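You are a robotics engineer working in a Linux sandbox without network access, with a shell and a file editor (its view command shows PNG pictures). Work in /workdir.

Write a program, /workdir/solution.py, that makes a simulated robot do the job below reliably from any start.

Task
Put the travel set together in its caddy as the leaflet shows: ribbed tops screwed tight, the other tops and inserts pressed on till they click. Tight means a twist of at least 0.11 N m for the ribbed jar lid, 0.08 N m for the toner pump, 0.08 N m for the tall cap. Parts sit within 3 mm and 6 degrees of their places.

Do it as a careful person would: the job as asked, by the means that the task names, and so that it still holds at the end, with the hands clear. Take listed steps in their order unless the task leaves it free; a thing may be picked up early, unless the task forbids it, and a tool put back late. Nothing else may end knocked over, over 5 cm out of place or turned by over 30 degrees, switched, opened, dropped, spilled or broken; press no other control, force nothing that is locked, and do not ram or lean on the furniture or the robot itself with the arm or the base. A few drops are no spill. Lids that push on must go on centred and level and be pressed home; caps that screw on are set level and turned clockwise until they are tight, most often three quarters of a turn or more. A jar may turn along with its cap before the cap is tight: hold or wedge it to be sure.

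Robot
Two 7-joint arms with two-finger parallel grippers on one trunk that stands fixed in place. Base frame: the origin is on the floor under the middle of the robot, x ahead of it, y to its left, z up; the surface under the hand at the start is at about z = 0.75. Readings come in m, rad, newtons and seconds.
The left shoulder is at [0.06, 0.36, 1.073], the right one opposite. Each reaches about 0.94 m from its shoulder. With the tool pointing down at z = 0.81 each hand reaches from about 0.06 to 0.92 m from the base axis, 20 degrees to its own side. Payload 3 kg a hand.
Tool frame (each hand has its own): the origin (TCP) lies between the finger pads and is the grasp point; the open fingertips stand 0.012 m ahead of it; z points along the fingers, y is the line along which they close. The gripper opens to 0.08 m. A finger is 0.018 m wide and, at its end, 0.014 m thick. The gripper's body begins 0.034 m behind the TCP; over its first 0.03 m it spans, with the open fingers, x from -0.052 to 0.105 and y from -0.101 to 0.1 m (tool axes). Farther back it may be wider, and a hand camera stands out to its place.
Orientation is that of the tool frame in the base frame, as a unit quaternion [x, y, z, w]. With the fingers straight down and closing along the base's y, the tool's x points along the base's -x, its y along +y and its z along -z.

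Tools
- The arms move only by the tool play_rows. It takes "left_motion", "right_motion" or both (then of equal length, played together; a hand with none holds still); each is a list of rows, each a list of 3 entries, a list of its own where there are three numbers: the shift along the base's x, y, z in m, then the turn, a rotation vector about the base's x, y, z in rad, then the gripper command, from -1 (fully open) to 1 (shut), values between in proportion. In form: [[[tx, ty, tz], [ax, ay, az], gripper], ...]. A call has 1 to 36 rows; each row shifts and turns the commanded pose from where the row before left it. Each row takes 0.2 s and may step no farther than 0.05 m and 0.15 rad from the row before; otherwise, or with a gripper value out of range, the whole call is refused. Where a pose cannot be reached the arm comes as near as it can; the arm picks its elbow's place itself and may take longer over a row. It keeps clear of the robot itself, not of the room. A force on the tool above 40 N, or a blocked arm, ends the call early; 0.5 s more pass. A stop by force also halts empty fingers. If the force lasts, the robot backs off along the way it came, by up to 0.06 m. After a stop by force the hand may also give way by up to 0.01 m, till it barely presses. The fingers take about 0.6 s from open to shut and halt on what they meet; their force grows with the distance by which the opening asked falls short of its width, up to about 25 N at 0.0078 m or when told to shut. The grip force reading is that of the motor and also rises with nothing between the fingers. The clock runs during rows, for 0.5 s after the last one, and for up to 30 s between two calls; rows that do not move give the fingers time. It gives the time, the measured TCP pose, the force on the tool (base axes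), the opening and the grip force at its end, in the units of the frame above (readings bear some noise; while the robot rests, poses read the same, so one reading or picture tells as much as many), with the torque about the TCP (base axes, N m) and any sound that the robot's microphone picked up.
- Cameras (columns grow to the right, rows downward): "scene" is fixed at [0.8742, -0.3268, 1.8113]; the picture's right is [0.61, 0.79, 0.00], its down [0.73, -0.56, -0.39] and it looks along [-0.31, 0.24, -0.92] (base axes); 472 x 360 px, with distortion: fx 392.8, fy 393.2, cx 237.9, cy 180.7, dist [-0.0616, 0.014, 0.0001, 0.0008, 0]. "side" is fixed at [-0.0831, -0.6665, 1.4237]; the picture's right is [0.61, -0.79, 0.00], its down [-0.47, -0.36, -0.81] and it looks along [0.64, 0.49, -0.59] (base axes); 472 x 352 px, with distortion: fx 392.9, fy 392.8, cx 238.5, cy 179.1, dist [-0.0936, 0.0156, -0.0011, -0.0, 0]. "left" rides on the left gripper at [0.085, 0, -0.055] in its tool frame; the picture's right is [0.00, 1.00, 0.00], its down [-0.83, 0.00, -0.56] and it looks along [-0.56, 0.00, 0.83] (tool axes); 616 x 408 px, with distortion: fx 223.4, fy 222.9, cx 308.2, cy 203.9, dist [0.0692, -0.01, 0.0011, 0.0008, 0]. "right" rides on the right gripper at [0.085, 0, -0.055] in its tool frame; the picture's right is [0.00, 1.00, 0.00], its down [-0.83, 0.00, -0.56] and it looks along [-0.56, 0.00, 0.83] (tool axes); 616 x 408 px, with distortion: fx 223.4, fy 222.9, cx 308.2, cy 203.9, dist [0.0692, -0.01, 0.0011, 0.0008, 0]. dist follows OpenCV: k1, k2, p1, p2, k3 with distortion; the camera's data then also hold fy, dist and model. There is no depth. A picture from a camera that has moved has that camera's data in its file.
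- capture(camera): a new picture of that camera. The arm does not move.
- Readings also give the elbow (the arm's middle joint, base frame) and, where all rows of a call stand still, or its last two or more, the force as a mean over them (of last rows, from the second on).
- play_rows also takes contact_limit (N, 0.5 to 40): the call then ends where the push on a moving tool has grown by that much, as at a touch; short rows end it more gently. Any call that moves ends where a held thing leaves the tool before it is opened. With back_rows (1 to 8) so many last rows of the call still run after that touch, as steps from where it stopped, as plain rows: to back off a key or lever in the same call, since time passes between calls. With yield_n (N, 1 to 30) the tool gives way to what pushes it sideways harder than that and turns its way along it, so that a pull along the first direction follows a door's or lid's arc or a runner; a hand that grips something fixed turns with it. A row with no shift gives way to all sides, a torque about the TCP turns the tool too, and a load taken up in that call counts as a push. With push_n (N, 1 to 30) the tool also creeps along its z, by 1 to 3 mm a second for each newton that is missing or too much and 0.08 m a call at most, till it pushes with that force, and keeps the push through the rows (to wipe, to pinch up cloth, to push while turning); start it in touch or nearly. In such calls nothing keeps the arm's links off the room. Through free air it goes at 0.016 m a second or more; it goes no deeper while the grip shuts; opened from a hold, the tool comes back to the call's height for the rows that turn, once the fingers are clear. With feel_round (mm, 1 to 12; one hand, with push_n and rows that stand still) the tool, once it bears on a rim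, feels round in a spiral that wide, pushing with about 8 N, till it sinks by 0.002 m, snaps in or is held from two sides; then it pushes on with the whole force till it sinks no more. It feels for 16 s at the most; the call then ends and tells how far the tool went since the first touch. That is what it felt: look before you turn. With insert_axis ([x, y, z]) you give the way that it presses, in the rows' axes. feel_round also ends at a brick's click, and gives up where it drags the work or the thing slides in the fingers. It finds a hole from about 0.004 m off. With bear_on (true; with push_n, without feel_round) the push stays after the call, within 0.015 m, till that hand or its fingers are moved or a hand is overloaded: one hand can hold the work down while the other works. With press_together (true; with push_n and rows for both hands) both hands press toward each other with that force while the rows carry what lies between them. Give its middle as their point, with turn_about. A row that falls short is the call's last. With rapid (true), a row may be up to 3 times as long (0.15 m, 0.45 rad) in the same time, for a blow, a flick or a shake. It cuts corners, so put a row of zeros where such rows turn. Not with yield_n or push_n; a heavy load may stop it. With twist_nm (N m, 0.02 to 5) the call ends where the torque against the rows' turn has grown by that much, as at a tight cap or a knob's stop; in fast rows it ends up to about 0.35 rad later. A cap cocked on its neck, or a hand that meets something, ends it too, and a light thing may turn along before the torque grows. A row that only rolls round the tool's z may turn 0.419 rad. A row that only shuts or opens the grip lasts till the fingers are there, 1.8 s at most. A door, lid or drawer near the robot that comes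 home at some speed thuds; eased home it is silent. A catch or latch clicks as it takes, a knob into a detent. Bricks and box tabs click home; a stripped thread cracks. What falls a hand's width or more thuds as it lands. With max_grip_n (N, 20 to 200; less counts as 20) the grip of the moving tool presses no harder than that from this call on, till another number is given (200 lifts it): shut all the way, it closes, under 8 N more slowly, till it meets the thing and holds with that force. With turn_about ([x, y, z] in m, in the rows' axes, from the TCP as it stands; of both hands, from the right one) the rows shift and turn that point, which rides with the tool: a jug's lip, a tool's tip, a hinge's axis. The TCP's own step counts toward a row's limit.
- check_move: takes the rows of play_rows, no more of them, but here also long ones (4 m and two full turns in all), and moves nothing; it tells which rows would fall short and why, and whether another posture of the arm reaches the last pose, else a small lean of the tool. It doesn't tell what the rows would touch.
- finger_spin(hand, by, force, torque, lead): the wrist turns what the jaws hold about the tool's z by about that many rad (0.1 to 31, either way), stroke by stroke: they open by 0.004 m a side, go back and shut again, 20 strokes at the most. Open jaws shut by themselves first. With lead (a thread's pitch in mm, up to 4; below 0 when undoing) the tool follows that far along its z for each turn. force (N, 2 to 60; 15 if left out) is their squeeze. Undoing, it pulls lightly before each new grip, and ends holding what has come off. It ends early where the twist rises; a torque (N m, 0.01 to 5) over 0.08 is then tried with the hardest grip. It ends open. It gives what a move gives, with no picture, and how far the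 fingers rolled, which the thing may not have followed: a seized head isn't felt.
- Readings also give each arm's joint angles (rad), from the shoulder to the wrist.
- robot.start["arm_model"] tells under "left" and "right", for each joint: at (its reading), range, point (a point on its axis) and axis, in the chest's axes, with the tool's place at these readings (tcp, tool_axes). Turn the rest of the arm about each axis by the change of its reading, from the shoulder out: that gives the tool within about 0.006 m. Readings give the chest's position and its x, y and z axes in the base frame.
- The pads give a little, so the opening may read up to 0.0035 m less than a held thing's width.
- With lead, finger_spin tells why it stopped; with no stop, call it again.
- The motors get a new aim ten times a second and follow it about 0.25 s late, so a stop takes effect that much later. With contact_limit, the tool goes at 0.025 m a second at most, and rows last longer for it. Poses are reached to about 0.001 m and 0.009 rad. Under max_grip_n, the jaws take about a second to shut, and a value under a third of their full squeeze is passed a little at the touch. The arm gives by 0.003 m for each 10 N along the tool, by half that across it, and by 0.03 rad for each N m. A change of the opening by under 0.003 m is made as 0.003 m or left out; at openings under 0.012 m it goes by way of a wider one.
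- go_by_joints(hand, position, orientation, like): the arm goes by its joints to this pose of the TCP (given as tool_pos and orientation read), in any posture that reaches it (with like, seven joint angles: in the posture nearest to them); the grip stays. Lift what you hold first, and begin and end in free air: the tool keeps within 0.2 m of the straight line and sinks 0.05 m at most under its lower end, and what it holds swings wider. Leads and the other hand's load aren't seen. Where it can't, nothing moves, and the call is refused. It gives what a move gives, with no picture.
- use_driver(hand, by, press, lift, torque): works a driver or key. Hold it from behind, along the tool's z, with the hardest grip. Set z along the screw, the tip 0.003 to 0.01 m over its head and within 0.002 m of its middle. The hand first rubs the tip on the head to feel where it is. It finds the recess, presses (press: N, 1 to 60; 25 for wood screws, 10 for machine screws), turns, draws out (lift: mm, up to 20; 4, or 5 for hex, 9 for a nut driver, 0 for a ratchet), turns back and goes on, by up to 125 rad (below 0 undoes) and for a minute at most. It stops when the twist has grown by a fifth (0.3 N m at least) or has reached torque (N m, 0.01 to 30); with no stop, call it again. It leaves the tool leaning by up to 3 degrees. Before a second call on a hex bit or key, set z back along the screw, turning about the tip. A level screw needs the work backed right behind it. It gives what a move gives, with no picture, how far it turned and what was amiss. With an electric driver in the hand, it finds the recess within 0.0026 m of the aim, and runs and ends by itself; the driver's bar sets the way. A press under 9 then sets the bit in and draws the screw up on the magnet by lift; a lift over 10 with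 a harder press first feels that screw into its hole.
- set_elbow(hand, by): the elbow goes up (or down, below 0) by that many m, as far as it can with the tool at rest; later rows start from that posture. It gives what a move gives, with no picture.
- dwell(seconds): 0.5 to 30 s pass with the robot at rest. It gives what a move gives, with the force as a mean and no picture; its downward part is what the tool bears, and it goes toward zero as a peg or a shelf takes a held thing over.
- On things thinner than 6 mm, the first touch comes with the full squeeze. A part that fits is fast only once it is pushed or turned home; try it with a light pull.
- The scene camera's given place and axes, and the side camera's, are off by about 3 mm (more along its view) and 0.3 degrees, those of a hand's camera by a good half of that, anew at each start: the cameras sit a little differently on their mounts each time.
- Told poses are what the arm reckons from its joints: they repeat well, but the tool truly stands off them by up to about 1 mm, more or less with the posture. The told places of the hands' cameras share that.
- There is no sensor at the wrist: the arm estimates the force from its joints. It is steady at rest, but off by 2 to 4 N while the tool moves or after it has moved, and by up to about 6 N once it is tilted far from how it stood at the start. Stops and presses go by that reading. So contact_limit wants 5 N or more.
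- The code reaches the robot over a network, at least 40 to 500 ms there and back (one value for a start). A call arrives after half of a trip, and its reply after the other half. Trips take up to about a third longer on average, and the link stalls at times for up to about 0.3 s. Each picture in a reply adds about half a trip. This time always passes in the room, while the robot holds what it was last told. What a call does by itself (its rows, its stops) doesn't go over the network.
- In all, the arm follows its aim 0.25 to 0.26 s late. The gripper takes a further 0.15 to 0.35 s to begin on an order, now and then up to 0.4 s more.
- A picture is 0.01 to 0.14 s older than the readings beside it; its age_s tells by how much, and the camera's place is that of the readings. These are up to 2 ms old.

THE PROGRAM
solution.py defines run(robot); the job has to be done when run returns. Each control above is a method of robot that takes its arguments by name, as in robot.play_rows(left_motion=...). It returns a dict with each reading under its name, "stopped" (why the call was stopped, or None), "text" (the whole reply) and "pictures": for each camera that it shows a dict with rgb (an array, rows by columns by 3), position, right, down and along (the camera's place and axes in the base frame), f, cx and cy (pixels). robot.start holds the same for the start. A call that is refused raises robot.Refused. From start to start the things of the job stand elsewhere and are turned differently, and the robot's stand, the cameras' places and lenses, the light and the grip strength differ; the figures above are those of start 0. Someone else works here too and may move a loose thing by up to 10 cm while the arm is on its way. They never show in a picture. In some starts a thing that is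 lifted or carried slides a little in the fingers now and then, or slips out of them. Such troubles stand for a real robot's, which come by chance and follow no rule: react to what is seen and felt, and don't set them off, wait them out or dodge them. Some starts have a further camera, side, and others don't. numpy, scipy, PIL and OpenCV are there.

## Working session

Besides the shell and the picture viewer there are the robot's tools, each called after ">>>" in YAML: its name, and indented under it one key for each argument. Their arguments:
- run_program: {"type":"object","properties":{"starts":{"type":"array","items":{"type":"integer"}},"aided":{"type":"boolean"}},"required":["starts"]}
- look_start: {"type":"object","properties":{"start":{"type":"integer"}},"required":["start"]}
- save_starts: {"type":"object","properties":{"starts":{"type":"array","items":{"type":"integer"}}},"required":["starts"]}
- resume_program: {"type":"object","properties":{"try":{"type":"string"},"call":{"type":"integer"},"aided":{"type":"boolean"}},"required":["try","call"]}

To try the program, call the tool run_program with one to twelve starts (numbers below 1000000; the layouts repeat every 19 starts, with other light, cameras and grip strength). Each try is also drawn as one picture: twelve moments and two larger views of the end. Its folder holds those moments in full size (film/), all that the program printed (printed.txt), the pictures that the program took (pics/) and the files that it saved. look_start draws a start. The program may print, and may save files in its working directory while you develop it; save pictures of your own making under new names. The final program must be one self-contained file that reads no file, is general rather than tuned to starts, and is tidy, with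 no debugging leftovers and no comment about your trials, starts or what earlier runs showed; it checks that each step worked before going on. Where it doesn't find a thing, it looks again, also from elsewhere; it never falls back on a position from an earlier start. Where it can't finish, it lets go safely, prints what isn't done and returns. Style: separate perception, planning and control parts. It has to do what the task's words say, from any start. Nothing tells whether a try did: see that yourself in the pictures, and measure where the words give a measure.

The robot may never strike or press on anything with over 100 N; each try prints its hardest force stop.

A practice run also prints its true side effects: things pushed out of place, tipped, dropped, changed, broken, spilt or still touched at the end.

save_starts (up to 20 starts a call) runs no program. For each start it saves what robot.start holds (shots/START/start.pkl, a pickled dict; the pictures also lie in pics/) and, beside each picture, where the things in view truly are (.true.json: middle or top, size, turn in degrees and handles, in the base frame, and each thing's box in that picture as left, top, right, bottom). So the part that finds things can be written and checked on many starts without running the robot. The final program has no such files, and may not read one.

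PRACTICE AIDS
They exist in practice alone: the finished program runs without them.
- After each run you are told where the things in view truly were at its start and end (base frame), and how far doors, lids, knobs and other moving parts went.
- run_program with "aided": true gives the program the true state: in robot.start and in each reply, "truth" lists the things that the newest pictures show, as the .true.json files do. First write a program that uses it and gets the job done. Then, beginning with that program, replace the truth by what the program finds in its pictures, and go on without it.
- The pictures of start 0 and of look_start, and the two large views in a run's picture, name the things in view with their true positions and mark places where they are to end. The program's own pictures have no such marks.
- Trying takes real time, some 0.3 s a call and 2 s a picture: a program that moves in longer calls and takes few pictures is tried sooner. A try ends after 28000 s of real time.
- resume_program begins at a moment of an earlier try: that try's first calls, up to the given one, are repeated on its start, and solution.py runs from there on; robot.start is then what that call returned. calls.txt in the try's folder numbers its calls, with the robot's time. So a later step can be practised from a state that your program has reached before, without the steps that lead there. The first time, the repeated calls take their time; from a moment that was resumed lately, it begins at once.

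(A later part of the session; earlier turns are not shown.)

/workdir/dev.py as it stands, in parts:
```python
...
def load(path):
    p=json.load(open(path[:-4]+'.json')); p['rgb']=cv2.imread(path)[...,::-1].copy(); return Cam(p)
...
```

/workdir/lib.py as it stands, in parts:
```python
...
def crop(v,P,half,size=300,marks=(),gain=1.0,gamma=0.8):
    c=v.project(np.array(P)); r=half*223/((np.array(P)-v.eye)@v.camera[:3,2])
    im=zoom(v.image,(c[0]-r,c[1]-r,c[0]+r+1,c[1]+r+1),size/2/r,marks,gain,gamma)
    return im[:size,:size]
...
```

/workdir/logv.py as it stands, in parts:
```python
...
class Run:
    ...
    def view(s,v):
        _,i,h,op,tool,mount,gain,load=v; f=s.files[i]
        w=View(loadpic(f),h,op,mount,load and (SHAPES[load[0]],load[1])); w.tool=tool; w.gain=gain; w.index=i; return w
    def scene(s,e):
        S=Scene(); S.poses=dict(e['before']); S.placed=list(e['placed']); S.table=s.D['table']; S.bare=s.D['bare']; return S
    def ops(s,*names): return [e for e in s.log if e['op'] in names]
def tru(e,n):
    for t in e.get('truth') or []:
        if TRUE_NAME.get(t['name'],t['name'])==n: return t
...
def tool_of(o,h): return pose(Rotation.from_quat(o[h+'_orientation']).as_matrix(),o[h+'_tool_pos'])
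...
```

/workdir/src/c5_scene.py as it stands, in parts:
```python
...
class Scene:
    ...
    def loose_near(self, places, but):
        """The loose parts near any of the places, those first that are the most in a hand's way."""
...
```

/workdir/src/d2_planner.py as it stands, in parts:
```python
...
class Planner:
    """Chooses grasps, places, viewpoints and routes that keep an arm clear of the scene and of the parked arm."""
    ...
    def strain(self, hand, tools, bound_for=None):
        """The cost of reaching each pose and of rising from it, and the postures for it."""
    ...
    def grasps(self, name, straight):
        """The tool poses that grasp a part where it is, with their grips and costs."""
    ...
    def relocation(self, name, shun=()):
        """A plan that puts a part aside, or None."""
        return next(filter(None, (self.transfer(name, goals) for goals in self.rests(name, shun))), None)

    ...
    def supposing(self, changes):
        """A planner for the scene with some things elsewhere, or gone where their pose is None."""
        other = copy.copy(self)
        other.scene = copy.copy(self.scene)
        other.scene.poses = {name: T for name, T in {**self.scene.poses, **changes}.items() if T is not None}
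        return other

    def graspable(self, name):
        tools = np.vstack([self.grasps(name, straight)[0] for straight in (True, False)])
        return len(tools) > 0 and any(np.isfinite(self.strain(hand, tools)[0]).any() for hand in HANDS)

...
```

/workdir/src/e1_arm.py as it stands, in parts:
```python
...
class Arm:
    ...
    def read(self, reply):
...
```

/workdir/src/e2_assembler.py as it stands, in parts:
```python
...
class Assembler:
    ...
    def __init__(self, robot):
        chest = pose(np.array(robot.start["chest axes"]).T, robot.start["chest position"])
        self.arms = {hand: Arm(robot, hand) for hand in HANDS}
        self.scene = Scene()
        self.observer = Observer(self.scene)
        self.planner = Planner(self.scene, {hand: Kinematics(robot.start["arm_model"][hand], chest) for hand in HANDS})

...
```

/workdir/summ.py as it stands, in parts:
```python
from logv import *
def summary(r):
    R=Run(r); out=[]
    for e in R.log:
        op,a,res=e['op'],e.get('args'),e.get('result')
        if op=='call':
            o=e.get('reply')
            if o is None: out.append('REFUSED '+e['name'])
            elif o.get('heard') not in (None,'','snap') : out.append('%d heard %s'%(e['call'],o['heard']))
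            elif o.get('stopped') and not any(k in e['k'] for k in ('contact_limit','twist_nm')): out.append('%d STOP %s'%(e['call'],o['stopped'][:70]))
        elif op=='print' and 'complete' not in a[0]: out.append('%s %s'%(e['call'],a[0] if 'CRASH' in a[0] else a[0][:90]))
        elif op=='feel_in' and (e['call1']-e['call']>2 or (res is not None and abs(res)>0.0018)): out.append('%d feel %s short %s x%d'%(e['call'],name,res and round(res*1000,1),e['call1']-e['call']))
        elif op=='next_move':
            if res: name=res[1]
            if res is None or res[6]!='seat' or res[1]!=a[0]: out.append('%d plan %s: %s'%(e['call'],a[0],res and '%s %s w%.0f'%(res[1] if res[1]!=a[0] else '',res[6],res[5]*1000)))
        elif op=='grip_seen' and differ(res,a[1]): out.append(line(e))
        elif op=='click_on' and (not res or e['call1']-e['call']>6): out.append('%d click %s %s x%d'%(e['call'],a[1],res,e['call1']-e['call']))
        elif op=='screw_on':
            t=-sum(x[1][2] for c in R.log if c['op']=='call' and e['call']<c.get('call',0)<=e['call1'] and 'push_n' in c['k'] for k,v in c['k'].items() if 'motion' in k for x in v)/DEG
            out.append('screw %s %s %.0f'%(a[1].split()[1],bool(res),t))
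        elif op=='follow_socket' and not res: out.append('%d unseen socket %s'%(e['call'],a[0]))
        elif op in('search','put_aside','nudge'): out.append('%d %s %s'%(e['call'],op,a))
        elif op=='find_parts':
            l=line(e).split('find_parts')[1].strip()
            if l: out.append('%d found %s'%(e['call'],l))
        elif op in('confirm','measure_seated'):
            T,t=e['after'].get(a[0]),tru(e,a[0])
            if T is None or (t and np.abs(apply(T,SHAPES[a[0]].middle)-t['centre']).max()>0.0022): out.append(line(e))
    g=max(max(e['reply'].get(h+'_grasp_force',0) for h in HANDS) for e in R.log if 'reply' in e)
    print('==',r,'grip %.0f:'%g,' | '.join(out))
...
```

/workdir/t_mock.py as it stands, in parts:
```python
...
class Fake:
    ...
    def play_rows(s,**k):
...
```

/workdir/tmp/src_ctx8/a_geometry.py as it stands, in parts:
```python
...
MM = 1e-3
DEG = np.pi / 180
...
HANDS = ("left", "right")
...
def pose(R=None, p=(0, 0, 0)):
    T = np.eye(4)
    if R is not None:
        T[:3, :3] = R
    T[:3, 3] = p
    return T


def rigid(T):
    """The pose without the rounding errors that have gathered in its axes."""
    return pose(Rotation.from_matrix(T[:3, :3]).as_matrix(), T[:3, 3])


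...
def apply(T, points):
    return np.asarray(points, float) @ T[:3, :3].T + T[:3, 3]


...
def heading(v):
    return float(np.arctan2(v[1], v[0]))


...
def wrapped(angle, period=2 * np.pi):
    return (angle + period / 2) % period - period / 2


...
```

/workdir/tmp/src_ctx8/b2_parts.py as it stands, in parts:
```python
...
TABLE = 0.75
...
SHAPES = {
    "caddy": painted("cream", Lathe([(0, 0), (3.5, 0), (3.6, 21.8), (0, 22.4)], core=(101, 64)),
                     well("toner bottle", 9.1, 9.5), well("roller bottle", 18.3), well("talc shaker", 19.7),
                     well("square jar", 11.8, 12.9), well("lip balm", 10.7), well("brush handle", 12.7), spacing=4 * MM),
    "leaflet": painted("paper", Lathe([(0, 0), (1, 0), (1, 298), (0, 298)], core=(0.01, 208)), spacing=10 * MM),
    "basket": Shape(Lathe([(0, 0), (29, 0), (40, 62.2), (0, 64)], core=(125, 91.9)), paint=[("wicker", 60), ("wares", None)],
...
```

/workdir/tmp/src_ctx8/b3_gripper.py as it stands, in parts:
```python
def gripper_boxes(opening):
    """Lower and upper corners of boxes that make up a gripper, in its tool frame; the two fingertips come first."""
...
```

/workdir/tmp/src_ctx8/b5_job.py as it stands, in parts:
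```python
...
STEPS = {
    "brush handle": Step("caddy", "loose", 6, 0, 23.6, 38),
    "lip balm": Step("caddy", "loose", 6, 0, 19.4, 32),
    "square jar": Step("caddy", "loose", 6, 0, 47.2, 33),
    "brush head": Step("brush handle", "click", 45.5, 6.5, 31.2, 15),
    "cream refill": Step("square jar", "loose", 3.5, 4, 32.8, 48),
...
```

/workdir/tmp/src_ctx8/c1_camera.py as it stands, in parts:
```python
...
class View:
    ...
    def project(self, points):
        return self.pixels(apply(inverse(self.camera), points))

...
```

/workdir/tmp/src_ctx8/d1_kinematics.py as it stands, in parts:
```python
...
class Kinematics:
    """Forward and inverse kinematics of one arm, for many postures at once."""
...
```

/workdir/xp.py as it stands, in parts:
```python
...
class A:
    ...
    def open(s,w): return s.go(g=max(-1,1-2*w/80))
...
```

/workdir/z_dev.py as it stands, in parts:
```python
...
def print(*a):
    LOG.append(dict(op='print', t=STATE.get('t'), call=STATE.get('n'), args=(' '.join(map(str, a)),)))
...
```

```bash
cd /workdir && python logv.py 31_3 127 137 c | cut -c1-190; python logv.py 31_0 118 175 c | grep -v capture| cut -c1-170
```

```text
0 t0 survey [] True (51s)
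      127 capture
127 t262 grip_seen wide cover d=[0. 0. 0.] rot 0.0
127 t262 follow_socket wide cover True caddy [-0.3 -0.8  0.5] e=[ 0.3 -0.2 -0.7] tilt  brush handle [-0.1 -0.7  1.1] e=[0.3 0.  0.7] tilt 0/0
      128 t265 play r n3 d=[ -0.   -0.8 -13.9] -> [489.8 -40.3 851.5] yaw -3 lean 0.2 F=[-1  0  0] Mz -0.02 w31.5 g44  
128 t265 feel_in short -2.3 tol 2.0 calls 1
      129 t268 play r n15 d=[ -0.    0.1 -21.3] conta=7-> [489.5 -39.9 830.5] yaw -3 lean 0.1 F=[-2  0  0] Mz 0.06 w31.5 g43  
129 t268 click_on ['right', 'wide cover'] True (13s)
      130 t271 play r n7 d=[ 0.   0.  -6.5] conta=12-> [489.9 -39.8 826.8] yaw -3 lean 0.3 F=[1 0 7] Mz 0.20 w31.5 g43  
      131 t272 play r n1 d=[0.  0.  3.2] -> [490.  -39.8 827.1] yaw -3 lean 0.1 F=[ 1 -1  2] Mz 0.12 w31.5 g43  
      132 t274 play r n7 d=[ 0.  0. -7.] conta=19-> [490.5 -39.1 826.6] yaw -3 lean 0.3 F=[-1 -1 13] Mz -0.13 w31.5 g43  
      133 t275 play r n1 d=[0.  0.  6.7] -> [489.9 -39.8 827.1] yaw -3 lean 0.1 F=[-1  0  2] Mz -0.20 w31.5 g43  
      134 t278 play r n10 d=[  0.   0. -10.] conta=25-> [490.4 -39.4 825.2] yaw -3 lean 0.3 F=[-4 -3 20] Mz -0.08 w31.5 g43  snap
      135 t279 play r n1 d=[0.  0.  8.4] -> [490.1 -39.7 825.8] yaw -3 lean 0.3 F=[-1  0  3] Mz 0.04 w31.5 g43  
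      136 t280 play r n2 d=[0. 0. 0.] -> [489.9 -39.8 825.3] yaw -3 lean 0.3 F=[ 0 -1  0] Mz -0.06 w40.5 g0  
      137 t281 play r n2 d=[-0.  -0.1 45. ] -> [489.5 -40.6 869.2] yaw -3 lean 0.2 F=[0 0 0] Mz -0.09 w40.5 g0  
137 t281 next_move balm cap -> balm cap left lean 0 w20 seat cpu 0
0 t0 survey [] True (55s)
      119 t271 play r n4 d=[-61.9 -10.7 -14.7] -> [ 527.8 -606.4  815.8] yaw -5 lean 11.6 F=[-1 -1  1] Mz -0.07 w49.8 g0  
120 t271 confirm wide cover True: p=[ 529. -596.  764.] tilt 12 -> p=[ 530. -595.  762.] tilt 17
120 t271 orient ['wide cover']  (0s)
120 t271 print Setback: the wide cover is not quite where it seemed to be.
120 t271 next_move wide cover -> wide cover right lean 17 w32 seat cpu 1
      121 t276 play r n10 d=[67.1 25.3 11.7] -> [ 595.1 -580.7  827.1] yaw -64 lean 16.9 F=[-2  0 -1] Mz -0.13 w49.8 g0  
      123 t278 play r n4 d=[-64.  -28.6 -14.9] -> [ 531.3 -609.5  812.7] yaw -65 lean 16.8 F=[-1 -2  0] Mz -0.06 w44.8 g0  
124 t278 confirm wide cover True: p=[ 530. -595.  762.] tilt 17 -> p=[ 530. -594.  762.] tilt 18
124 t278 orient ['wide cover']  (0s)
      125 t283 play r n4 d=[ -1.1  13.2 -43.1] conta=8-> [ 529.6 -596.4  769.3] yaw -64 lean 18.3 F=[-1  0  0] Mz -0.11 w44.8 g0  
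      126 t284 play r n2 d=[0. 0. 0.] -> [ 529.6 -596.5  769.5] yaw -64 lean 18.2 F=[-1  0  0] Mz -0.07 w31.9 g25  
      127 t286 play r n2 d=[ 0.  0. 20.] -> [ 529.9 -596.6  789.9] yaw -64 lean 18.3 F=[ 1  0 -2] Mz -0.11 w31.9 g25  
127 t286 insert ['right', 'seat']  (13s)
      128 t290 play r n18 d=[ 58.3 403.5  91.4] -> [ 588.9 -192.6  881.1] yaw 43 lean 0.5 F=[-1 -1  0] Mz -0.12 w31.9 g24  
      130 t293 play r n4 d=[-44.5 -41.  -15. ] -> [ 544.3 -233.6  866.5] yaw 43 lean 0.3 F=[-1  0  0] Mz -0.05 w31.9 g25  
131 t293 grip_seen wide cover d=[0. 0. 0.] rot 0.0
131 t293 follow_socket wide cover True caddy [-1.6 -0.4 -0.4] e=[-1.3 -0.3 -0.9] tilt  brush handle [-1.2 -0.3 -0.1] e=[-1.1  0.   0.3] tilt 
      132 t295 play r n3 d=[ -1.3  -0.3 -15.2] -> [ 543.  -234.   850.7] yaw 43 lean 0.2 F=[-1 -2 -1] Mz 0.00 w31.9 g25  
132 t295 feel_in short -3.4 tol 2.0 calls 1
      133 t299 play r n15 d=[ -0.1  -0.  -21. ] conta=7-> [ 543.1 -234.4  829.4] yaw 43 lean 0.1 F=[-2  2  1] Mz 0.02 w31.9 g25  
133 t299 click_on ['right', 'wide cover'] True (10s)
      134 t302 play r n7 d=[ 0.   0.  -6.1] conta=12-> [ 543.7 -234.   827.3] yaw 43 lean 0.3 F=[-3  2 10] Mz -0.03 w31.9 g25  
      135 t303 play r n1 d=[0.  0.  4.2] -> [ 543.3 -234.1  827.6] yaw 43 lean 0.1 F=[-2  1  2] Mz 0.02 w31.9 g25  
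      136 t305 play r n8 d=[ 0.   0.  -7.8] conta=19-> [ 543.7 -233.5  826.1] yaw 43 lean 0.4 F=[-6  1 15] Mz -0.03 w31.9 g25  snap
      137 t306 play r n1 d=[0.  0.  6.2] -> [ 543.4 -233.8  826.3] yaw 43 lean 0.3 F=[-2  2  4] Mz -0.04 w31.9 g24  
      138 t308 play r n2 d=[0. 0. 0.] -> [ 542.9 -234.5  825.6] yaw 43 lean 0.3 F=[-2  1  0] Mz -0.04 w40.7 g0  
      139 t309 play r n2 d=[-0.1 -0.1 45. ] -> [ 542.1 -234.6  871. ] yaw 43 lean 0.3 F=[ 0  0 -1] Mz -0.04 w40.7 g0  
139 t309 next_move balm cap -> balm cap left lean 50 w20 floor cpu 2
      140 t317 play r n18 d=[-122.7 -385.7  228.9] -> [ 419.7 -619.6 1100. ] yaw -40 lean 0.2 F=[ 0  0 -1] Mz -0.01 w40.7 g0  
      141 t322 play l n20 d=[ 194.8 -404.5 -254.5] -> [613.3 215.7 844.7] yaw 40 lean 0.2 F=[1 0 1] Mz -0.09 w41.4 g0  
      143 t324 play l n3 d=[ 0.   0.  94.9] -> [613.5 216.  939.7] yaw 40 lean 0.1 F=[0 0 0] Mz -0.12 w41.4 g0  
      144 t328 go_b l n0 d= -> [591.3 308.  940. ] yaw -60 lean 0.1 F=[1 0 1] Mz 0.03 w41.4 g0  
      145 t330 play l n5 d=[ -0.2  -0.4 -94.7] -> [590.7 307.1 845.1] yaw -60 lean 0.1 F=[0 0 2] Mz -0.13 w41.4 g0  
146 t330 confirm balm cap True: e=[ 0.  -0.6  0.3] tilt 90/89 -> e=[ 0.2 -0.3  0.4] tilt 90/89
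146 t330 orient ['balm cap']  (0s)
146 t330 next_move balm cap -> balm cap left lean 50 w20 floor cpu 2
      147 t338 play l n21 d=[-111.3    6.2  -34. ] -> [478.9 312.9 810.7] yaw 89 lean 50.0 F=[0 0 3] Mz -0.15 w41.4 g0  
      149 t340 play l n4 d=[ 70.2  -0.5 -14.8] -> [549.4 312.2 796.3] yaw 89 lean 49.9 F=[0 0 3] Mz -0.02 w38.4 g0  
150 t340 confirm balm cap True: e=[ 0.2 -0.3  0.4] tilt 90/89 -> e=[ 0.5 -0.1  0.4] tilt 90/89
      151 t344 play l n4 d=[  0.1 -34.  -28.9] conta=8-> [548.8 278.7 767.5] yaw 88 lean 49.9 F=[1 0 1] Mz -0.13 w38.4 g0  
      152 t346 play l n2 d=[0. 0. 0.] -> [549.3 278.2 767.6] yaw 88 lean 49.9 F=[1 0 1] Mz -0.09 w20.1 g25  
      153 t347 play l n2 d=[ 0.  0. 20.] -> [549.1 278.3 787.1] yaw 88 lean 49.8 F=[0 0 2] Mz -0.20 w20.1 g25  
153 t347 set_down ['left', 'floor']  (16s)
      154 t349 play l n4 d=[  0.    0.  152.7] -> [549.1 278.3 940.5] yaw 88 lean 49.8 F=[ 1 -1  2] Mz -0.25 w20.1 g25  
      155 t353 go_b l n0 d= -> [568.3  49.5 939.8] yaw -60 lean 26.2 F=[0 2 1] Mz -0.03 w20.1 g25  
      156 t355 play l n6 d=[   0.1    0.  -131.9] -> [568.1  49.4 808. ] yaw -60 lean 26.2 F=[ 0 -1  2] Mz 0.01 w20.1 g25  
157 t355 grip_seen balm cap d=[0. 0. 0.] rot 0.0
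      158 t358 play l n1 d=[  0.1   0.  -22. ] conta=7-> [568.   49.8 786.4] yaw -60 lean 26.2 F=[0 1 1] Mz -0.08 w20.1 g25  
      159 t361 play l n7 d=[ 0.1 -0.1 -9.2] conta=7-> [568.7  49.7 777.2] yaw -60 lean 26.1 F=[0 1 2] Mz 0.06 w19.8 g25 stopped in row 7 (left hand): the force  
      160 t362 play l n2 d=[0. 0. 0.] -> [568.7  49.6 777.2] yaw -60 lean 26.2 F=[0 1 1] Mz 0.04 w30.0 g0  
      161 t364 play l n2 d=[-9.9 17.2 40.4] -> [558.3  67.2 817.7] yaw -60 lean 26.2 F=[ 1 -1  1] Mz -0.19 w30.0 g0  
161 t364 next_move balm cap -> balm cap right lean 0 w20 seat cpu 0
      162 t365 play l n4 d=[  0.    0.  122.4] -> [557.8  67.1 939.2] yaw -60 lean 26.2 F=[-1  0 -1] Mz -0.12 w30.0 g0  
      163 t368 go_b l n0 d= -> [ 419.5  620.2 1100.5] yaw 40 lean 0.1 F=[ 1 -1  0] Mz -0.01 w30.0 g0  
      164 t369 play l n1 d=[ 0.5 -0.2 -0.5] -> [ 420.7  619.6 1099.8] yaw 40 lean 0.1 F=[ 0 -1  0] Mz -0.01 w30.0 g0  
      165 t376 play r n27 d=[ 133.4  725.  -265. ] -> [552.7 105.7 834.4] yaw 106 lean 0.2 F=[-1  1  0] Mz -0.01 w40.7 g0  
      167 t379 play r n4 d=[ 16.5 -57.9 -14.8] -> [569.6  48.3 819.5] yaw 106 lean 0.2 F=[-1 -2  0] Mz -0.14 w37.6 g0  
168 t379 confirm balm cap True: e=[-0.4  0.4  0.5] tilt 0/0 -> e=[-1.3  0.1  0.5] tilt 0/0
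168 t379 orient ['balm cap']  (0s)
      169 t383 play r n4 d=[ -0.9  -0.6 -44.8] conta=8-> [568.1  47.  774.3] yaw 106 lean 0.1 F=[ 0 -2  0] Mz -0.09 w37.6 g0  
      170 t384 play r n2 d=[0. 0. 0.] -> [568.2  46.9 774.5] yaw 106 lean 0.2 F=[ 0 -2  0] Mz -0.04 w20.5 g25  
      171 t386 play r n2 d=[ 0.  0. 20.] -> [568.6  46.2 794.6] yaw 106 lean 0.2 F=[-1  0  0] Mz 0.08 w20.5 g24  
171 t386 insert ['right', 'seat']  (12s)
      172 t388 play r n9 d=[   8.5 -162.1   63.1] -> [ 577.5 -115.   858.3] yaw 58 lean 0.4 F=[-1  0  0] Mz -0.03 w20.5 g25  
      174 t391 play r n4 d=[-31.9 -51.  -15.1] -> [ 544.3 -166.1  842.9] yaw 58 lean 0.3 F=[-3 -2  0] Mz -0.02 w20.5 g25  
175 t391 grip_seen balm cap d=[0. 0. 0.] rot 0.0
175 t391 follow_socket balm cap True caddy [0.6 0.2 0.2] e=[-0.7 -0.  -0.7] tilt  lip balm [ 0.9 -0.1  0.6] e=[-0.1 -0.1 -0.4] tilt 
```

```bash
cd /workdir && for r in 31_3 31_0 31_7 31_11; do python - $r <<'EOF'
from logv import *
R=Run(sys.argv[1]); out=[]
for e in R.ops('click_on'):
    cs=[c for c in R.log if c['op']=='call' and e['call']<=c.get('call',0)<=e['call1']]
    h=e['args'][0]; home=e['args'][2]; zs=[(c['reply'][h+'_tool_pos'][2]-home)*1000 for c in cs]
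    k=[i for i,c in enumerate(cs) if c['reply'].get('heard')=='snap']
    out.append('%s: %.1f>%s lim%s'%(e['args'][1],zs[0],'%.1f'%zs[k[0]] if k else '-',cs[k[0]]['k'].get('contact_limit') if k else ''))
print(sys.argv[1],' | '.join(out))
EOF
done
python - <<'EOF'
from logv import *
ims=[]
for r in ('31_3','31_0'):
    R=Run(r)
    for nm in ('wide cover','balm cap'):
        e=[e for e in R.ops('follow_socket') if e['args'][0]==nm][0]; S=R.scene(e); S.poses=e['after']
        v=R.view(e['args'][2][-1]); T=S.poses['brush handle']
        marks=[]
        for h,rad in ((45.5,15.9),(54,15.9),(58,13.6),(69.6,12.1),(79.7,15.8)):
            marks.append((v.project(apply(T,[[rad*MM*np.cos(a),rad*MM*np.sin(a),h*MM] for a in np.arange(0,6.28,0.3)])),(255,0,0)))
        ims.append(crop(v,apply(T,[0,0,0.055]),0.035,380,marks))
cv2.imwrite('tmp/a.png',np.hstack(ims)[...,::-1])
EOF
```

```text
31_3 brush head: 7.1>0.5 lim19 | wide cover: -0.3>-5.6 lim25 | balm cap: 1.3>-0.2 lim12 | sifter: 1.0>0.5 lim12 | ball holder: 6.2>-0.3 lim12 | talc cap: 2.7>1.6 lim12
31_0 brush head: 6.1>-0.1 lim12 | wide cover: -1.4>-4.7 lim19 | balm cap: 0.3>-0.8 lim12 | sifter: 0.8>0.1 lim12 | ball holder: 5.5>-0.5 lim12 | talc cap: 3.0>2.1 lim12 | pump button: -0.2>-1.3 lim12 | narrow cover: 0.4>-0.9 lim19
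31_7 brush head: 6.7>0.6 lim12 | wide cover: -0.7>-6.4 lim25 | balm cap: 0.6>-0.8 lim12 | sifter: -0.4>-1.6 lim19 | ball holder: 5.7>-0.7 lim12 | talc cap: 2.8>1.8 lim12 | pump button: -0.0>-0.9 lim12 | narrow cover: 0.9>-0.7 lim19
31_11 brush head: 6.0>2.4 lim12 | wide cover: -0.7>-5.6 lim25 | balm cap: 0.3>-1.0 lim12 | sifter: 0.7>-0.2 lim19 | ball holder: 6.4>0.2 lim12 | talc cap: 3.1>1.9 lim12 | pump button: 1.0>-0.4 lim12 | narrow cover: 0.2>-0.7 lim19
```

View /workdir/tmp/a.png

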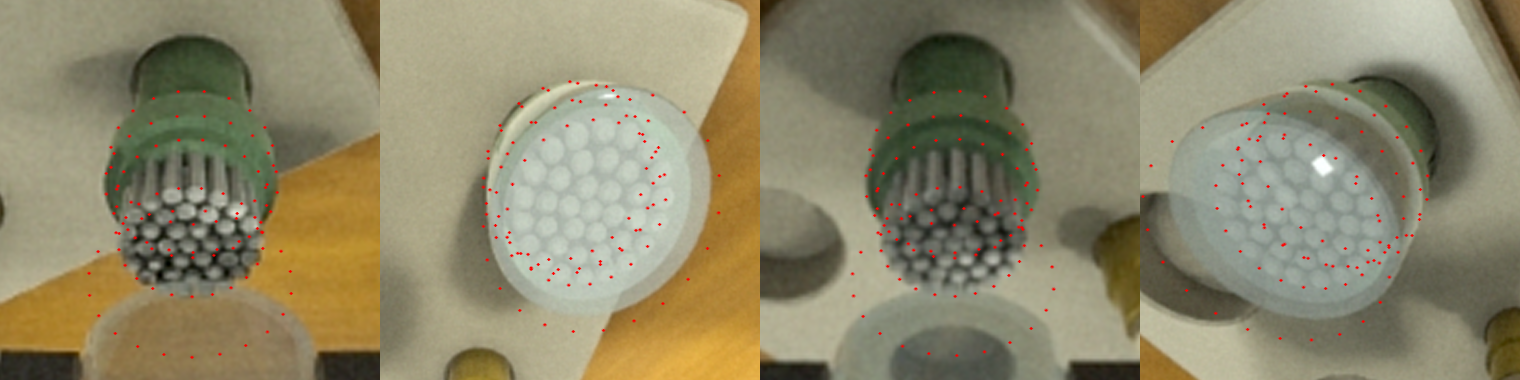

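```bash
cd /workdir && cat > scr.py <<'EOF'
from logv import *
for r in sys.argv[1:]:
    R=Run(r)
    for e in R.ops('screw_on'):
        h=e['args'][0]; out=[]; tot=0; prev=None; z0=None
        for c in R.log:
            if c['op']=='call' and e['call']<=c.get('call',0)<=e['call1'] and 'reply' in c:
                T=tool_of(c['reply'],h); y=heading(-T[:3,0]); k=c['k']; z0=z0 or T[2,3]
                if 'push_n' in k:
                    a=sum(x[1][2] for x in k[h+'_motion']); d=a/2+wrapped(y-prev-a/2); tot-=d
                    out.append('%.0f:%.1f/%.2f%s'%(tot/DEG,(T[2,3]-z0)*1000,c['reply'][h+'_torque'][2],'S' if c['reply']['stopped'] else ''))
                elif 'max_grip_n' in k: out.append('[%.1f]'%((T[2,3]-z0)*1000))
                prev=y
        print(r,e['args'][1],e.get('result'),' '.join(out))
EOF
python scr.py 31_0 31_7 31_11 31_3; ls runs/031_start0; grep -i -n "went\|turn" runs/031_start0/*.txt | head -5 | cut -c1-300
```

```text
31_0 jar lid True 110:-1.0/0.00 [0.2] 395:-2.5/-0.07 [-2.9] 415:-2.9/-0.05 425:-3.1/-0.17 435:-3.5/0.14 445:-3.6/0.08 455:-3.6/0.18 465:-4.7/0.39 475:-6.8/0.32
31_0 toner pump True 160:-1.4/-0.01 [-4.2] 442:-6.7/-0.10 450:-6.8/-0.13 [-6.5] 505:-7.2/-0.07 515:-7.3/-0.08 525:-7.5/-0.03 535:-7.6/0.05 545:-7.7/0.05 555:-7.9/0.13 565:-7.9/0.21 575:-8.0/0.20 584:-8.0/0.09 595:-8.2/0.08 604:-8.1/0.22 615:-8.0/0.12 625:-8.4/0.18 634:-9.5/0.11
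31_0 tall cap False 170:-4.1/-0.16 [-5.1] 415:-7.3/-0.13 460:-8.2/-0.06 [-7.0] 559:-8.7/0.09 [-6.2] 659:-6.3/-0.01
31_7 jar lid True 250:-2.3/0.13 [-0.9] 415:-2.5/0.05 425:-2.6/0.08 434:-2.8/0.11 444:-2.8/0.18 455:-3.0/0.24 464:-4.8/0.45
31_7 toner pump True 120:-1.1/-0.06 [-3.7] 402:-6.4/0.03 410:-6.5/0.01 [-7.2] 505:-8.2/0.00 515:-8.4/-0.01 525:-8.8/0.08 535:-8.9/0.08 545:-9.0/0.05 554:-9.9/0.22 564:-10.8/0.18
31_7 tall cap False 145:-1.6/-0.09 [-2.2] 415:-4.7/-0.08 [-4.4] 515:-6.0/-0.14 590:-6.6/-0.11 [-5.2] 690:-6.2/-0.14
31_11 jar lid True 115:-1.2/-0.03 [1.0] 400:-2.0/-0.07 [-2.4] 415:-2.8/-0.02 425:-3.0/0.01 435:-3.1/0.09 445:-3.2/0.19 455:-3.1/0.12 464:-4.2/0.39 474:-5.7/0.46
31_11 toner pump True 125:-1.3/-0.08 [-3.8] 407:-6.4/-0.14 415:-6.4/-0.05 [-5.7] 505:-6.9/-0.15 515:-7.1/-0.03 525:-7.2/-0.02 535:-7.3/0.02 545:-7.3/-0.06 554:-7.5/0.20 564:-7.5/0.23 574:-8.6/-0.05 584:-9.5/0.22
31_11 tall cap False 210:-2.3/-0.05 [-3.1] 415:-5.3/0.03 500:-6.4/0.02 [-5.4] 600:-6.3/0.02
31_3 jar lid True 155:-1.6/-0.06 [-0.4] 415:-2.7/0.03 [-1.9] 424:-2.2/-0.01 434:-2.3/0.04 444:-2.3/0.22 454:-2.4/0.08 464:-3.6/0.40
31_3 tall cap False 141:-1.4/-0.10 [-1.8] 415:-4.3/0.00 [-4.8] 515:-5.4/-0.14 580:-5.6/-0.05 [-4.1] 680:-4.5/-0.07
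calls.txt
film
film.png
log.pkl
pics
printed.txt
solution.py
```

```bash
cd /workdir && cat >> summ.py <<'EOF'
EOF
python - <<'EOF'
s=open('/workdir/summ.py').read()
s=s.replace("out.append('screw %s %s %.0f'%(a[1].split()[1],bool(res),t))","out.append('screw %s %s %.0f/%s'%(a[1].split()[1],bool(res),t,true_turn(R,e)))")
s=s.replace("def summary(r):",'''def true_turn(R,e):
    n=e['args'][1]; b=STEPS[n].onto; later=[c['reply'] for c in R.log if c['op']=='call' and c.get('call',0)>e['call1'] and 'reply' in c and c['name']=='capture' and tru(c['reply'],n) and tru(c['reply'],b)]
    if not later or not tru(e,n) or not tru(e,b): return '?'
    d=(tru(e,n)['yaw']-tru(e,b)['yaw'])-(tru(later[-1],n)['yaw']-tru(later[-1],b)['yaw']); full=360*STEPS[n].turns
    return '%.0f z%.0f'%(full+(d-full+180)%360-180,1000*tru(later[-1],n)['centre'][2])
def summary(r):''')
open('/workdir/summ.py','w').write(s)
EOF
python summ.py 31 | grep -o "screw [^|]*" | paste -sd' '
```

```text
screw lid True 475/450 z800  screw pump True 635/539 z815  screw cap False 660/451 z831 screw lid True 475/450 z800  screw pump True 585/539 z815  screw cap False 600/451 z831 screw lid True 465/450 z800  screw cap False 680/450 z876  screw lid True 465/450 z800  screw pump True 565/540 z815  screw cap False 690/345 z831 
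```

```bash
cd /workdir && python - <<'EOF'
from logv import *
for r in ('31_0','31_7','31_11'):
    R=Run(r); e=[e for e in R.ops('screw_on') if e['args'][1]=='tall cap'][0]
    later=[c['reply'] for c in R.log if c['op']=='call' and c.get('call',0)>e['call1'] and 'reply' in c and c['name']=='capture' and tru(c['reply'],'tall cap')]
    for x in (e,later[0],later[-1]): print(r,[(t['centre'],t['yaw'],t['tilt'],t['foot_top_z']) for t in (tru(x,'tall cap'),tru(x,'roller bottle'))])
EOF
python logv.py 31_7 474 502 c | cut -c1-170
```

```text
31_0 [([0.614, -0.172, 0.837], -159.0, 2, [0.818, 0.856]), ([0.614, -0.171, 0.791], -55.0, 2, [0.758, 0.824])]
31_0 [([0.614, -0.17, 0.831], -70.0, 0, [0.812, 0.849]), ([0.614, -0.17, 0.788], 125.0, 0, [0.756, 0.821])]
31_0 [([0.614, -0.17, 0.831], -70.0, 0, [0.812, 0.849]), ([0.614, -0.17, 0.788], 125.0, 0, [0.756, 0.821])]
31_7 [([0.588, -0.142, 0.835], 76.0, 1, [0.816, 0.853]), ([0.588, -0.141, 0.789], -47.0, 1, [0.756, 0.822])]
31_7 [([0.588, -0.141, 0.831], 29.0, 0, [0.812, 0.849]), ([0.588, -0.141, 0.788], -109.0, 0, [0.756, 0.821])]
31_7 [([0.588, -0.141, 0.831], 29.0, 0, [0.812, 0.849]), ([0.588, -0.141, 0.788], -109.0, 0, [0.756, 0.821])]
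31_11 [([0.614, -0.081, 0.834], -7.0, 0, [0.816, 0.853]), ([0.614, -0.081, 0.788], -174.0, 0, [0.756, 0.821])]
31_11 [([0.614, -0.081, 0.831], 176.0, 0, [0.812, 0.849]), ([0.614, -0.081, 0.788], 100.0, 0, [0.756, 0.821])]
31_11 [([0.614, -0.081, 0.831], 176.0, 0, [0.812, 0.849]), ([0.614, -0.081, 0.788], 100.0, 0, [0.756, 0.821])]
0 t0 survey [] True (56s)
      474 capture
      475 t1078 play r n4 d=[-14.9 -58.8 -15. ] -> [ 588.3 -143.1  892.8] yaw 76 lean 0.3 F=[ 1  0 -1] Mz -0.05 w34.5 g29  
      476 capture
476 t1078 grip_seen tall cap d=[0. 0. 0.] rot 0.0
476 t1078 follow_socket tall cap True caddy [-0.8  0.1  0.3] e=[ 0.3 -0.3 -0.2] tilt  roller bottle [-0.7  0.2  0.3] e=[-0.2  0.   0.9] tilt 
      477 t1080 play r n3 d=[ -0.7   0.3 -14.8] -> [ 588.  -142.2  878.1] yaw 76 lean 0.3 F=[ 0 -1 -1] Mz -0.17 w34.5 g29  
477 t1080 feel_in short 0.1 tol 2.0 calls 1
      478 t1085 play r n15 d=[ -0.1  -0.1 -35.6] conta=7-> [ 588.6 -142.3  845.4] yaw 76 lean 0.3 F=[ 1  0 -1] Mz 0.00 w34.5 g29 stopped in row 15 (right hand): the forc 
478 t1085 screw_on ['right', 'tall cap'] False (69s)
      479 t1090 play r n19 d=[-1.7  0.1  0. ] push_=7 twist=0.3-> [ 587.  -142.7  843.8] yaw -69 lean 0.4 F=[1 0 7] Mz -0.09 w34.5 g29  
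      480 t1091 play r n1 d=[0.  0.  2.8] -> [ 586.7 -142.7  843.9] yaw -69 lean 0.3 F=[ 1 -2  4] Mz -0.03 w34.5 g29  
      481 t1093 play r n2 d=[0. 0. 0.] -> [ 586.6 -142.9  843.8] yaw -69 lean 0.3 F=[ 1 -1 -1] Mz -0.04 w43.5 g0  
      482 t1101 play r n36 d=[0.4 1.2 0. ] -> [ 587.3 -140.8  844.4] yaw -147 lean 0.5 F=[0 2 3] Mz -0.21 w43.5 g0  
      483 t1102 play r n1 d=[-0.1 -0.1  0. ] -> [ 586.8 -141.1  842.1] yaw -139 lean 0.1 F=[2 0 0] Mz -0.16 w43.5 g0  
      484 t1104 play r n1 d=[ 0.8 -0.8  0.7] conta=8-> [ 587.7 -142.   843.4] yaw -139 lean 0.4 F=[2 1 0] Mz -0.09 w43.5 g0  
      485 t1106 play r n2 d=[0. 0. 0.] -> [ 587.6 -142.2  843.2] yaw -139 lean 0.4 F=[1 1 0] Mz -0.09 w34.3 g29  
      486 t1114 play r n34 d=[ 0. -0.  0.] push_=7 twist=0.3-> [ 588.1 -142.2  840.7] yaw -49 lean 0.1 F=[-2 -2  7] Mz -0.08 w34.3 g29  
      487 t1115 play r n1 d=[0.  0.  2.8] -> [ 587.8 -142.6  840.9] yaw -49 lean 0.1 F=[1 0 1] Mz 0.05 w34.3 g29  
      488 t1117 play r n2 d=[0. 0. 0.] -> [ 587.5 -142.7  839.3] yaw -49 lean 0.3 F=[ 0 -1 -2] Mz 0.02 w43.2 g0  
      489 t1122 play r n20 d=[0.1 0.4 0. ] -> [ 587.4 -142.4  839.3] yaw 106 lean 0.3 F=[0 0 0] Mz -0.17 w43.2 g0  
      490 t1123 play r n1 d=[ 0.1 -0.   1.6] conta=8-> [ 587.4 -142.3  841. ] yaw 106 lean 0.3 F=[ 1  0 -1] Mz -0.19 w43.2 g0  
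      491 t1125 play r n2 d=[0. 0. 0.] -> [ 587.5 -142.3  841. ] yaw 106 lean 0.3 F=[1 0 0] Mz -0.18 w34.5 g29  
      492 t1130 play r n18 d=[0.  0.2 0. ] push_=16-> [ 589.5 -141.9  839.4] yaw 6 lean 0.3 F=[-1 -2 18] Mz -0.14 w34.5 g29  
      493 t1134 play r n14 d=[ 0.2 -0.   0. ] push_=16-> [ 589.3 -142.4  838.8] yaw -69 lean 0.3 F=[-1 -1 16] Mz -0.11 w34.3 g29  
      494 t1135 play r n1 d=[0.  0.  6.4] -> [ 588.7 -142.3  838.9] yaw -69 lean 0.5 F=[3 0 4] Mz -0.07 w34.3 g29  
      495 t1137 play r n2 d=[0. 0. 0.] -> [ 588.6 -142.3  838.9] yaw -69 lean 0.5 F=[2 0 0] Mz -0.07 w43.2 g0  
      496 t1141 play r n15 d=[-0.5  0.3  0. ] -> [ 587.3 -141.4  837.3] yaw 51 lean 0.1 F=[ 2  0 -1] Mz -0.22 w43.2 g0  
      497 t1142 play r n1 d=[ 0.2 -0.4  3.3] conta=8-> [ 587.6 -142.4  840.2] yaw 51 lean 0.1 F=[ 1  0 -2] Mz -0.16 w43.2 g0  
      498 t1145 play r n2 d=[0. 0. 0.] -> [ 587.6 -142.3  840.2] yaw 51 lean 0.2 F=[ 1  0 -2] Mz -0.16 w34.3 g29  
      499 t1149 play r n18 d=[-0.1  0.2  0. ] push_=16-> [ 589.7 -141.8  839.2] yaw -49 lean 0.3 F=[-2 -2 18] Mz -0.14 w34.0 g29  
      500 t1151 play r n1 d=[0.  0.  7.1] -> [ 589.  -142.7  839.3] yaw -49 lean 0.3 F=[ 3 -2  3] Mz -0.25 w34.0 g29  
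      501 t1152 play r n2 d=[0. 0. 0.] -> [ 587.4 -142.7  837.3] yaw -49 lean 0.3 F=[ 0 -1 -1] Mz -0.11 w43.0 g0  
      502 t1154 play r n2 d=[-0.1  0.  45. ] -> [ 587.4 -142.5  881.9] yaw -49 lean 0.4 F=[ 2  0 -1] Mz -0.30 w43.0 g0  
```

```bash
cd /workdir
grep -n "" runs/031_start3/calls.txt | sed -n '345,352p' | cut -c1-150; cat > solution.py <<'EOF'
import numpy as np
def show(robot, tag):
    o = robot.capture(camera="right")
    print(tag, [(t['name'][:6], t['centre'], t['yaw'], t['tilt']) for t in o['truth'] if t['name'] in ('roller bottle', 'travel caddy')])
def run(robot):
    z = [[0, 0, 0], [0, 0, 0]]
    for w in (0.044, 0.052, 0.064):
        o = robot.play_rows(right_motion=[z + [1 - w / 0.04]] * 2)
        show(robot, 'w%.3f F%s' % (o['right_width'], o['right_wrist_force']))
    robot.play_rows(right_motion=[[[0, 0, 0.0225], [0, 0, 0], 1 - w / 0.04]] * 2)
    show(robot, 'up')
EOF
```

```text
345:345 724.4 s play_rows
346:346 728.8 s play_rows
347:347 729.8 s play_rows
348:348 731.4 s play_rows
349:349 732.6 s play_rows
350:350 732.9 s capture
351:351 742.3 s play_rows
352:352 745.3 s go_by_joints
```

>>> resume_program:
  try: "runs/031_start3"
  call: 347
  aided: true

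```text
start 3: the program ran to its end; ended at 738 s after 8 calls; force stops 0; side effects: none; picture: runs/032_start3/film.png
truly, at the start (base frame, m): travel caddy middle [0.49, -0.116, 0.762], turned 117.0 degrees; square jar middle [0.484, 0.093, 0.776], turned 155.0 degrees; cream refill middle [0.435, 0.169, 0.779], turned 167.0 degrees; toner bottle middle [0.609, 0.207, 0.798], turned 175.0 degrees; lip balm middle [0.503, 0.194, 0.781], turned -37.0 degrees; roller bottle middle [0.583, 0.15, 0.788], turned -90.0 degrees; roller ball middle [0.46, -0.269, 0.766], turned 12.0 degrees; talc shaker middle [0.577, -0.288, 0.789], turned 24.0 degrees; brush handle middle [0.544, -0.358, 0.783], turned 49.0 degrees; ribbed jar lid middle [0.415, 0.073, 0.767], turned -90.0 degrees; toner pump middle [0.526, 0.269, 0.769], turned 20.0 degrees; pump button middle [0.41, 0.21, 0.763], turned -90.0 degrees; narrow cover middle [0.637, 0.089, 0.764], turned -99.0 degrees; balm cap middle [0.483, 0.286, 0.767], turned 89.0 degrees; ball holder middle [0.563, 0.099, 0.766], turned 82.0 degrees; tall cap middle [0.395, -0.427, 0.774], turned -29.0 degrees
truly, at the end (base frame, m): travel caddy middle [0.491, -0.116, 0.762], turned 117.0 degrees; square jar middle [0.552, -0.161, 0.776], turned 116.0 degrees; cream refill middle [0.552, -0.161, 0.783], turned 145.0 degrees; toner bottle middle [0.613, 0.265, 0.774], turned 176.0 degrees; lip balm middle [0.521, -0.1, 0.781], turned -43.0 degrees; roller bottle middle [0.461, -0.131, 0.788], turned 4.0 degrees; roller ball middle [0.461, -0.13, 0.833], turned 174.0 degrees; talc shaker middle [0.43, -0.07, 0.789], turned 75.0 degrees; brush handle middle [0.491, -0.039, 0.783], turned 117.0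 degrees; ribbed jar lid middle [0.552, -0.161, 0.8], turned 153.0 degrees; toner pump middle [0.527, 0.267, 0.769], turned -65.0 degrees; pump button middle [0.41, 0.21, 0.763], turned -90.0 degrees; narrow cover middle [0.637, 0.089, 0.764], turned -99.0 degrees; balm cap middle [0.521, -0.1, 0.8], turned 91.0 degrees; ball holder middle [0.461, -0.131, 0.823], turned 176.0 degrees; tall cap middle [0.461, -0.131, 0.831], turned 52.0 degrees
w0.044 F[0.7, 0.0, 0.2] [('travel', [0.491, -0.116, 0.762], 117.0, 0), ('roller', [0.459, -0.132, 0.79], 9.0, 4)]
w0.052 F[0.8, 0.1, 0.3] [('travel', [0.491, -0.116, 0.762], 117.0, 0), ('roller', [0.459, -0.133, 0.79], 8.0, 7)]
w0.064 F[0.8, 0.2, 0.6] [('travel', [0.491, -0.116, 0.762], 117.0, 0), ('roller', [0.461, -0.131, 0.788], 4.0, 0)]
up [('travel', [0.491, -0.116, 0.762], 117.0, 0), ('roller', [0.461, -0.131, 0.788], 4.0, 0)]
```

```bash
cd /workdir && cat > drawscene.py <<'EOF'
from logv import *
def draw(S,centre=None,half=0.2,k=2200,tools=(),extra=()):
    c=np.array(centre[:2]); n=int(2*half*k); im=np.full((n,n,3),(200,160,90),np.uint8)
    px=lambda P:np.round(np.c_[-(P[:,1]-c[1]),-(P[:,0]-c[0])]*k+n/2).astype(np.int32)
    for name,T in sorted(S.poses.items(),key=lambda x:not x[0].endswith('mat')):
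        P=apply(T,SHAPES[name].cloud)
        if name.endswith('mat'): cv2.fillConvexPoly(im,cv2.convexHull(px(P)),(90,105,110)); continue
        for p,z in sorted(zip(map(tuple,px(P)),P[:,2]),key=lambda x:x[1]):
            g=int(np.clip((z-TABLE)/0.1*255,0,255)); cv2.circle(im,(int(p[0]),int(p[1])),3 if name in STEPS else 5,(g,60,255-g),-1)
        cv2.putText(im,name,tuple(map(int,px(T[None,:3,3])[0])),0,0.4,(255,255,255))
    for T,w in tools:
        for lo,hi in gripper_boxes(w):
            P=apply(T,np.array(list(itertools.product(*zip(lo,hi))))); cv2.polylines(im,[cv2.convexHull(px(P))],True,(0,255,0))
    for name,T in extra: cv2.polylines(im,[cv2.convexHull(px(apply(T,SHAPES[name].cloud)))],True,(255,255,0))
    return im
def planner_of(R,S):
    st=pickle.load(open('shots/%d/start.pkl'%(int(R.dir.split('start')[-1])%19),'rb')); chest=pose(np.array(st['chest axes']).T,st['chest position'])
    return Planner(S,{h:Kinematics(st['arm_model'][h],chest) for h in HANDS})
EOF
python - <<'EOF'
from drawscene import *
ims=[]
for r,nm in (('31_3','toner bottle'),('29_13','brush handle')):
    R=Run(r); e=[e for e in R.ops('next_move') if e['args'][0]==nm and e['result'] is None][0]; S=R.scene(e)
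    for n in S.poses: S.poses[n]=rigid(S.poses[n])
    P=planner_of(R,S); ims.append(draw(S,S.poses[nm][:3,3],0.16))
    tools,kinds,costs=P.grasps(nm,False); print(nm,len(tools),[np.isfinite(P.strain(h,tools)[0]).sum() if len(tools) else 0 for h in HANDS])
    for b in S.loose_near([S.poses[nm][:3,3]],nm): print('  ',b,P.graspable(b),bool(P.relocation(b,[S.poses[nm][:3,3]])),len(P.supposing({b:None}).grasps(nm,False)[0]))
cv2.imwrite('tmp/a.png',np.hstack(ims)[...,::-1])
EOF
```

```text
toner bottle 0 [0, 0]
   toner pump True True 0
   ball holder True True 0
   narrow cover True True 0
brush handle 0 [0, 0]
   talc shaker True True 0
```

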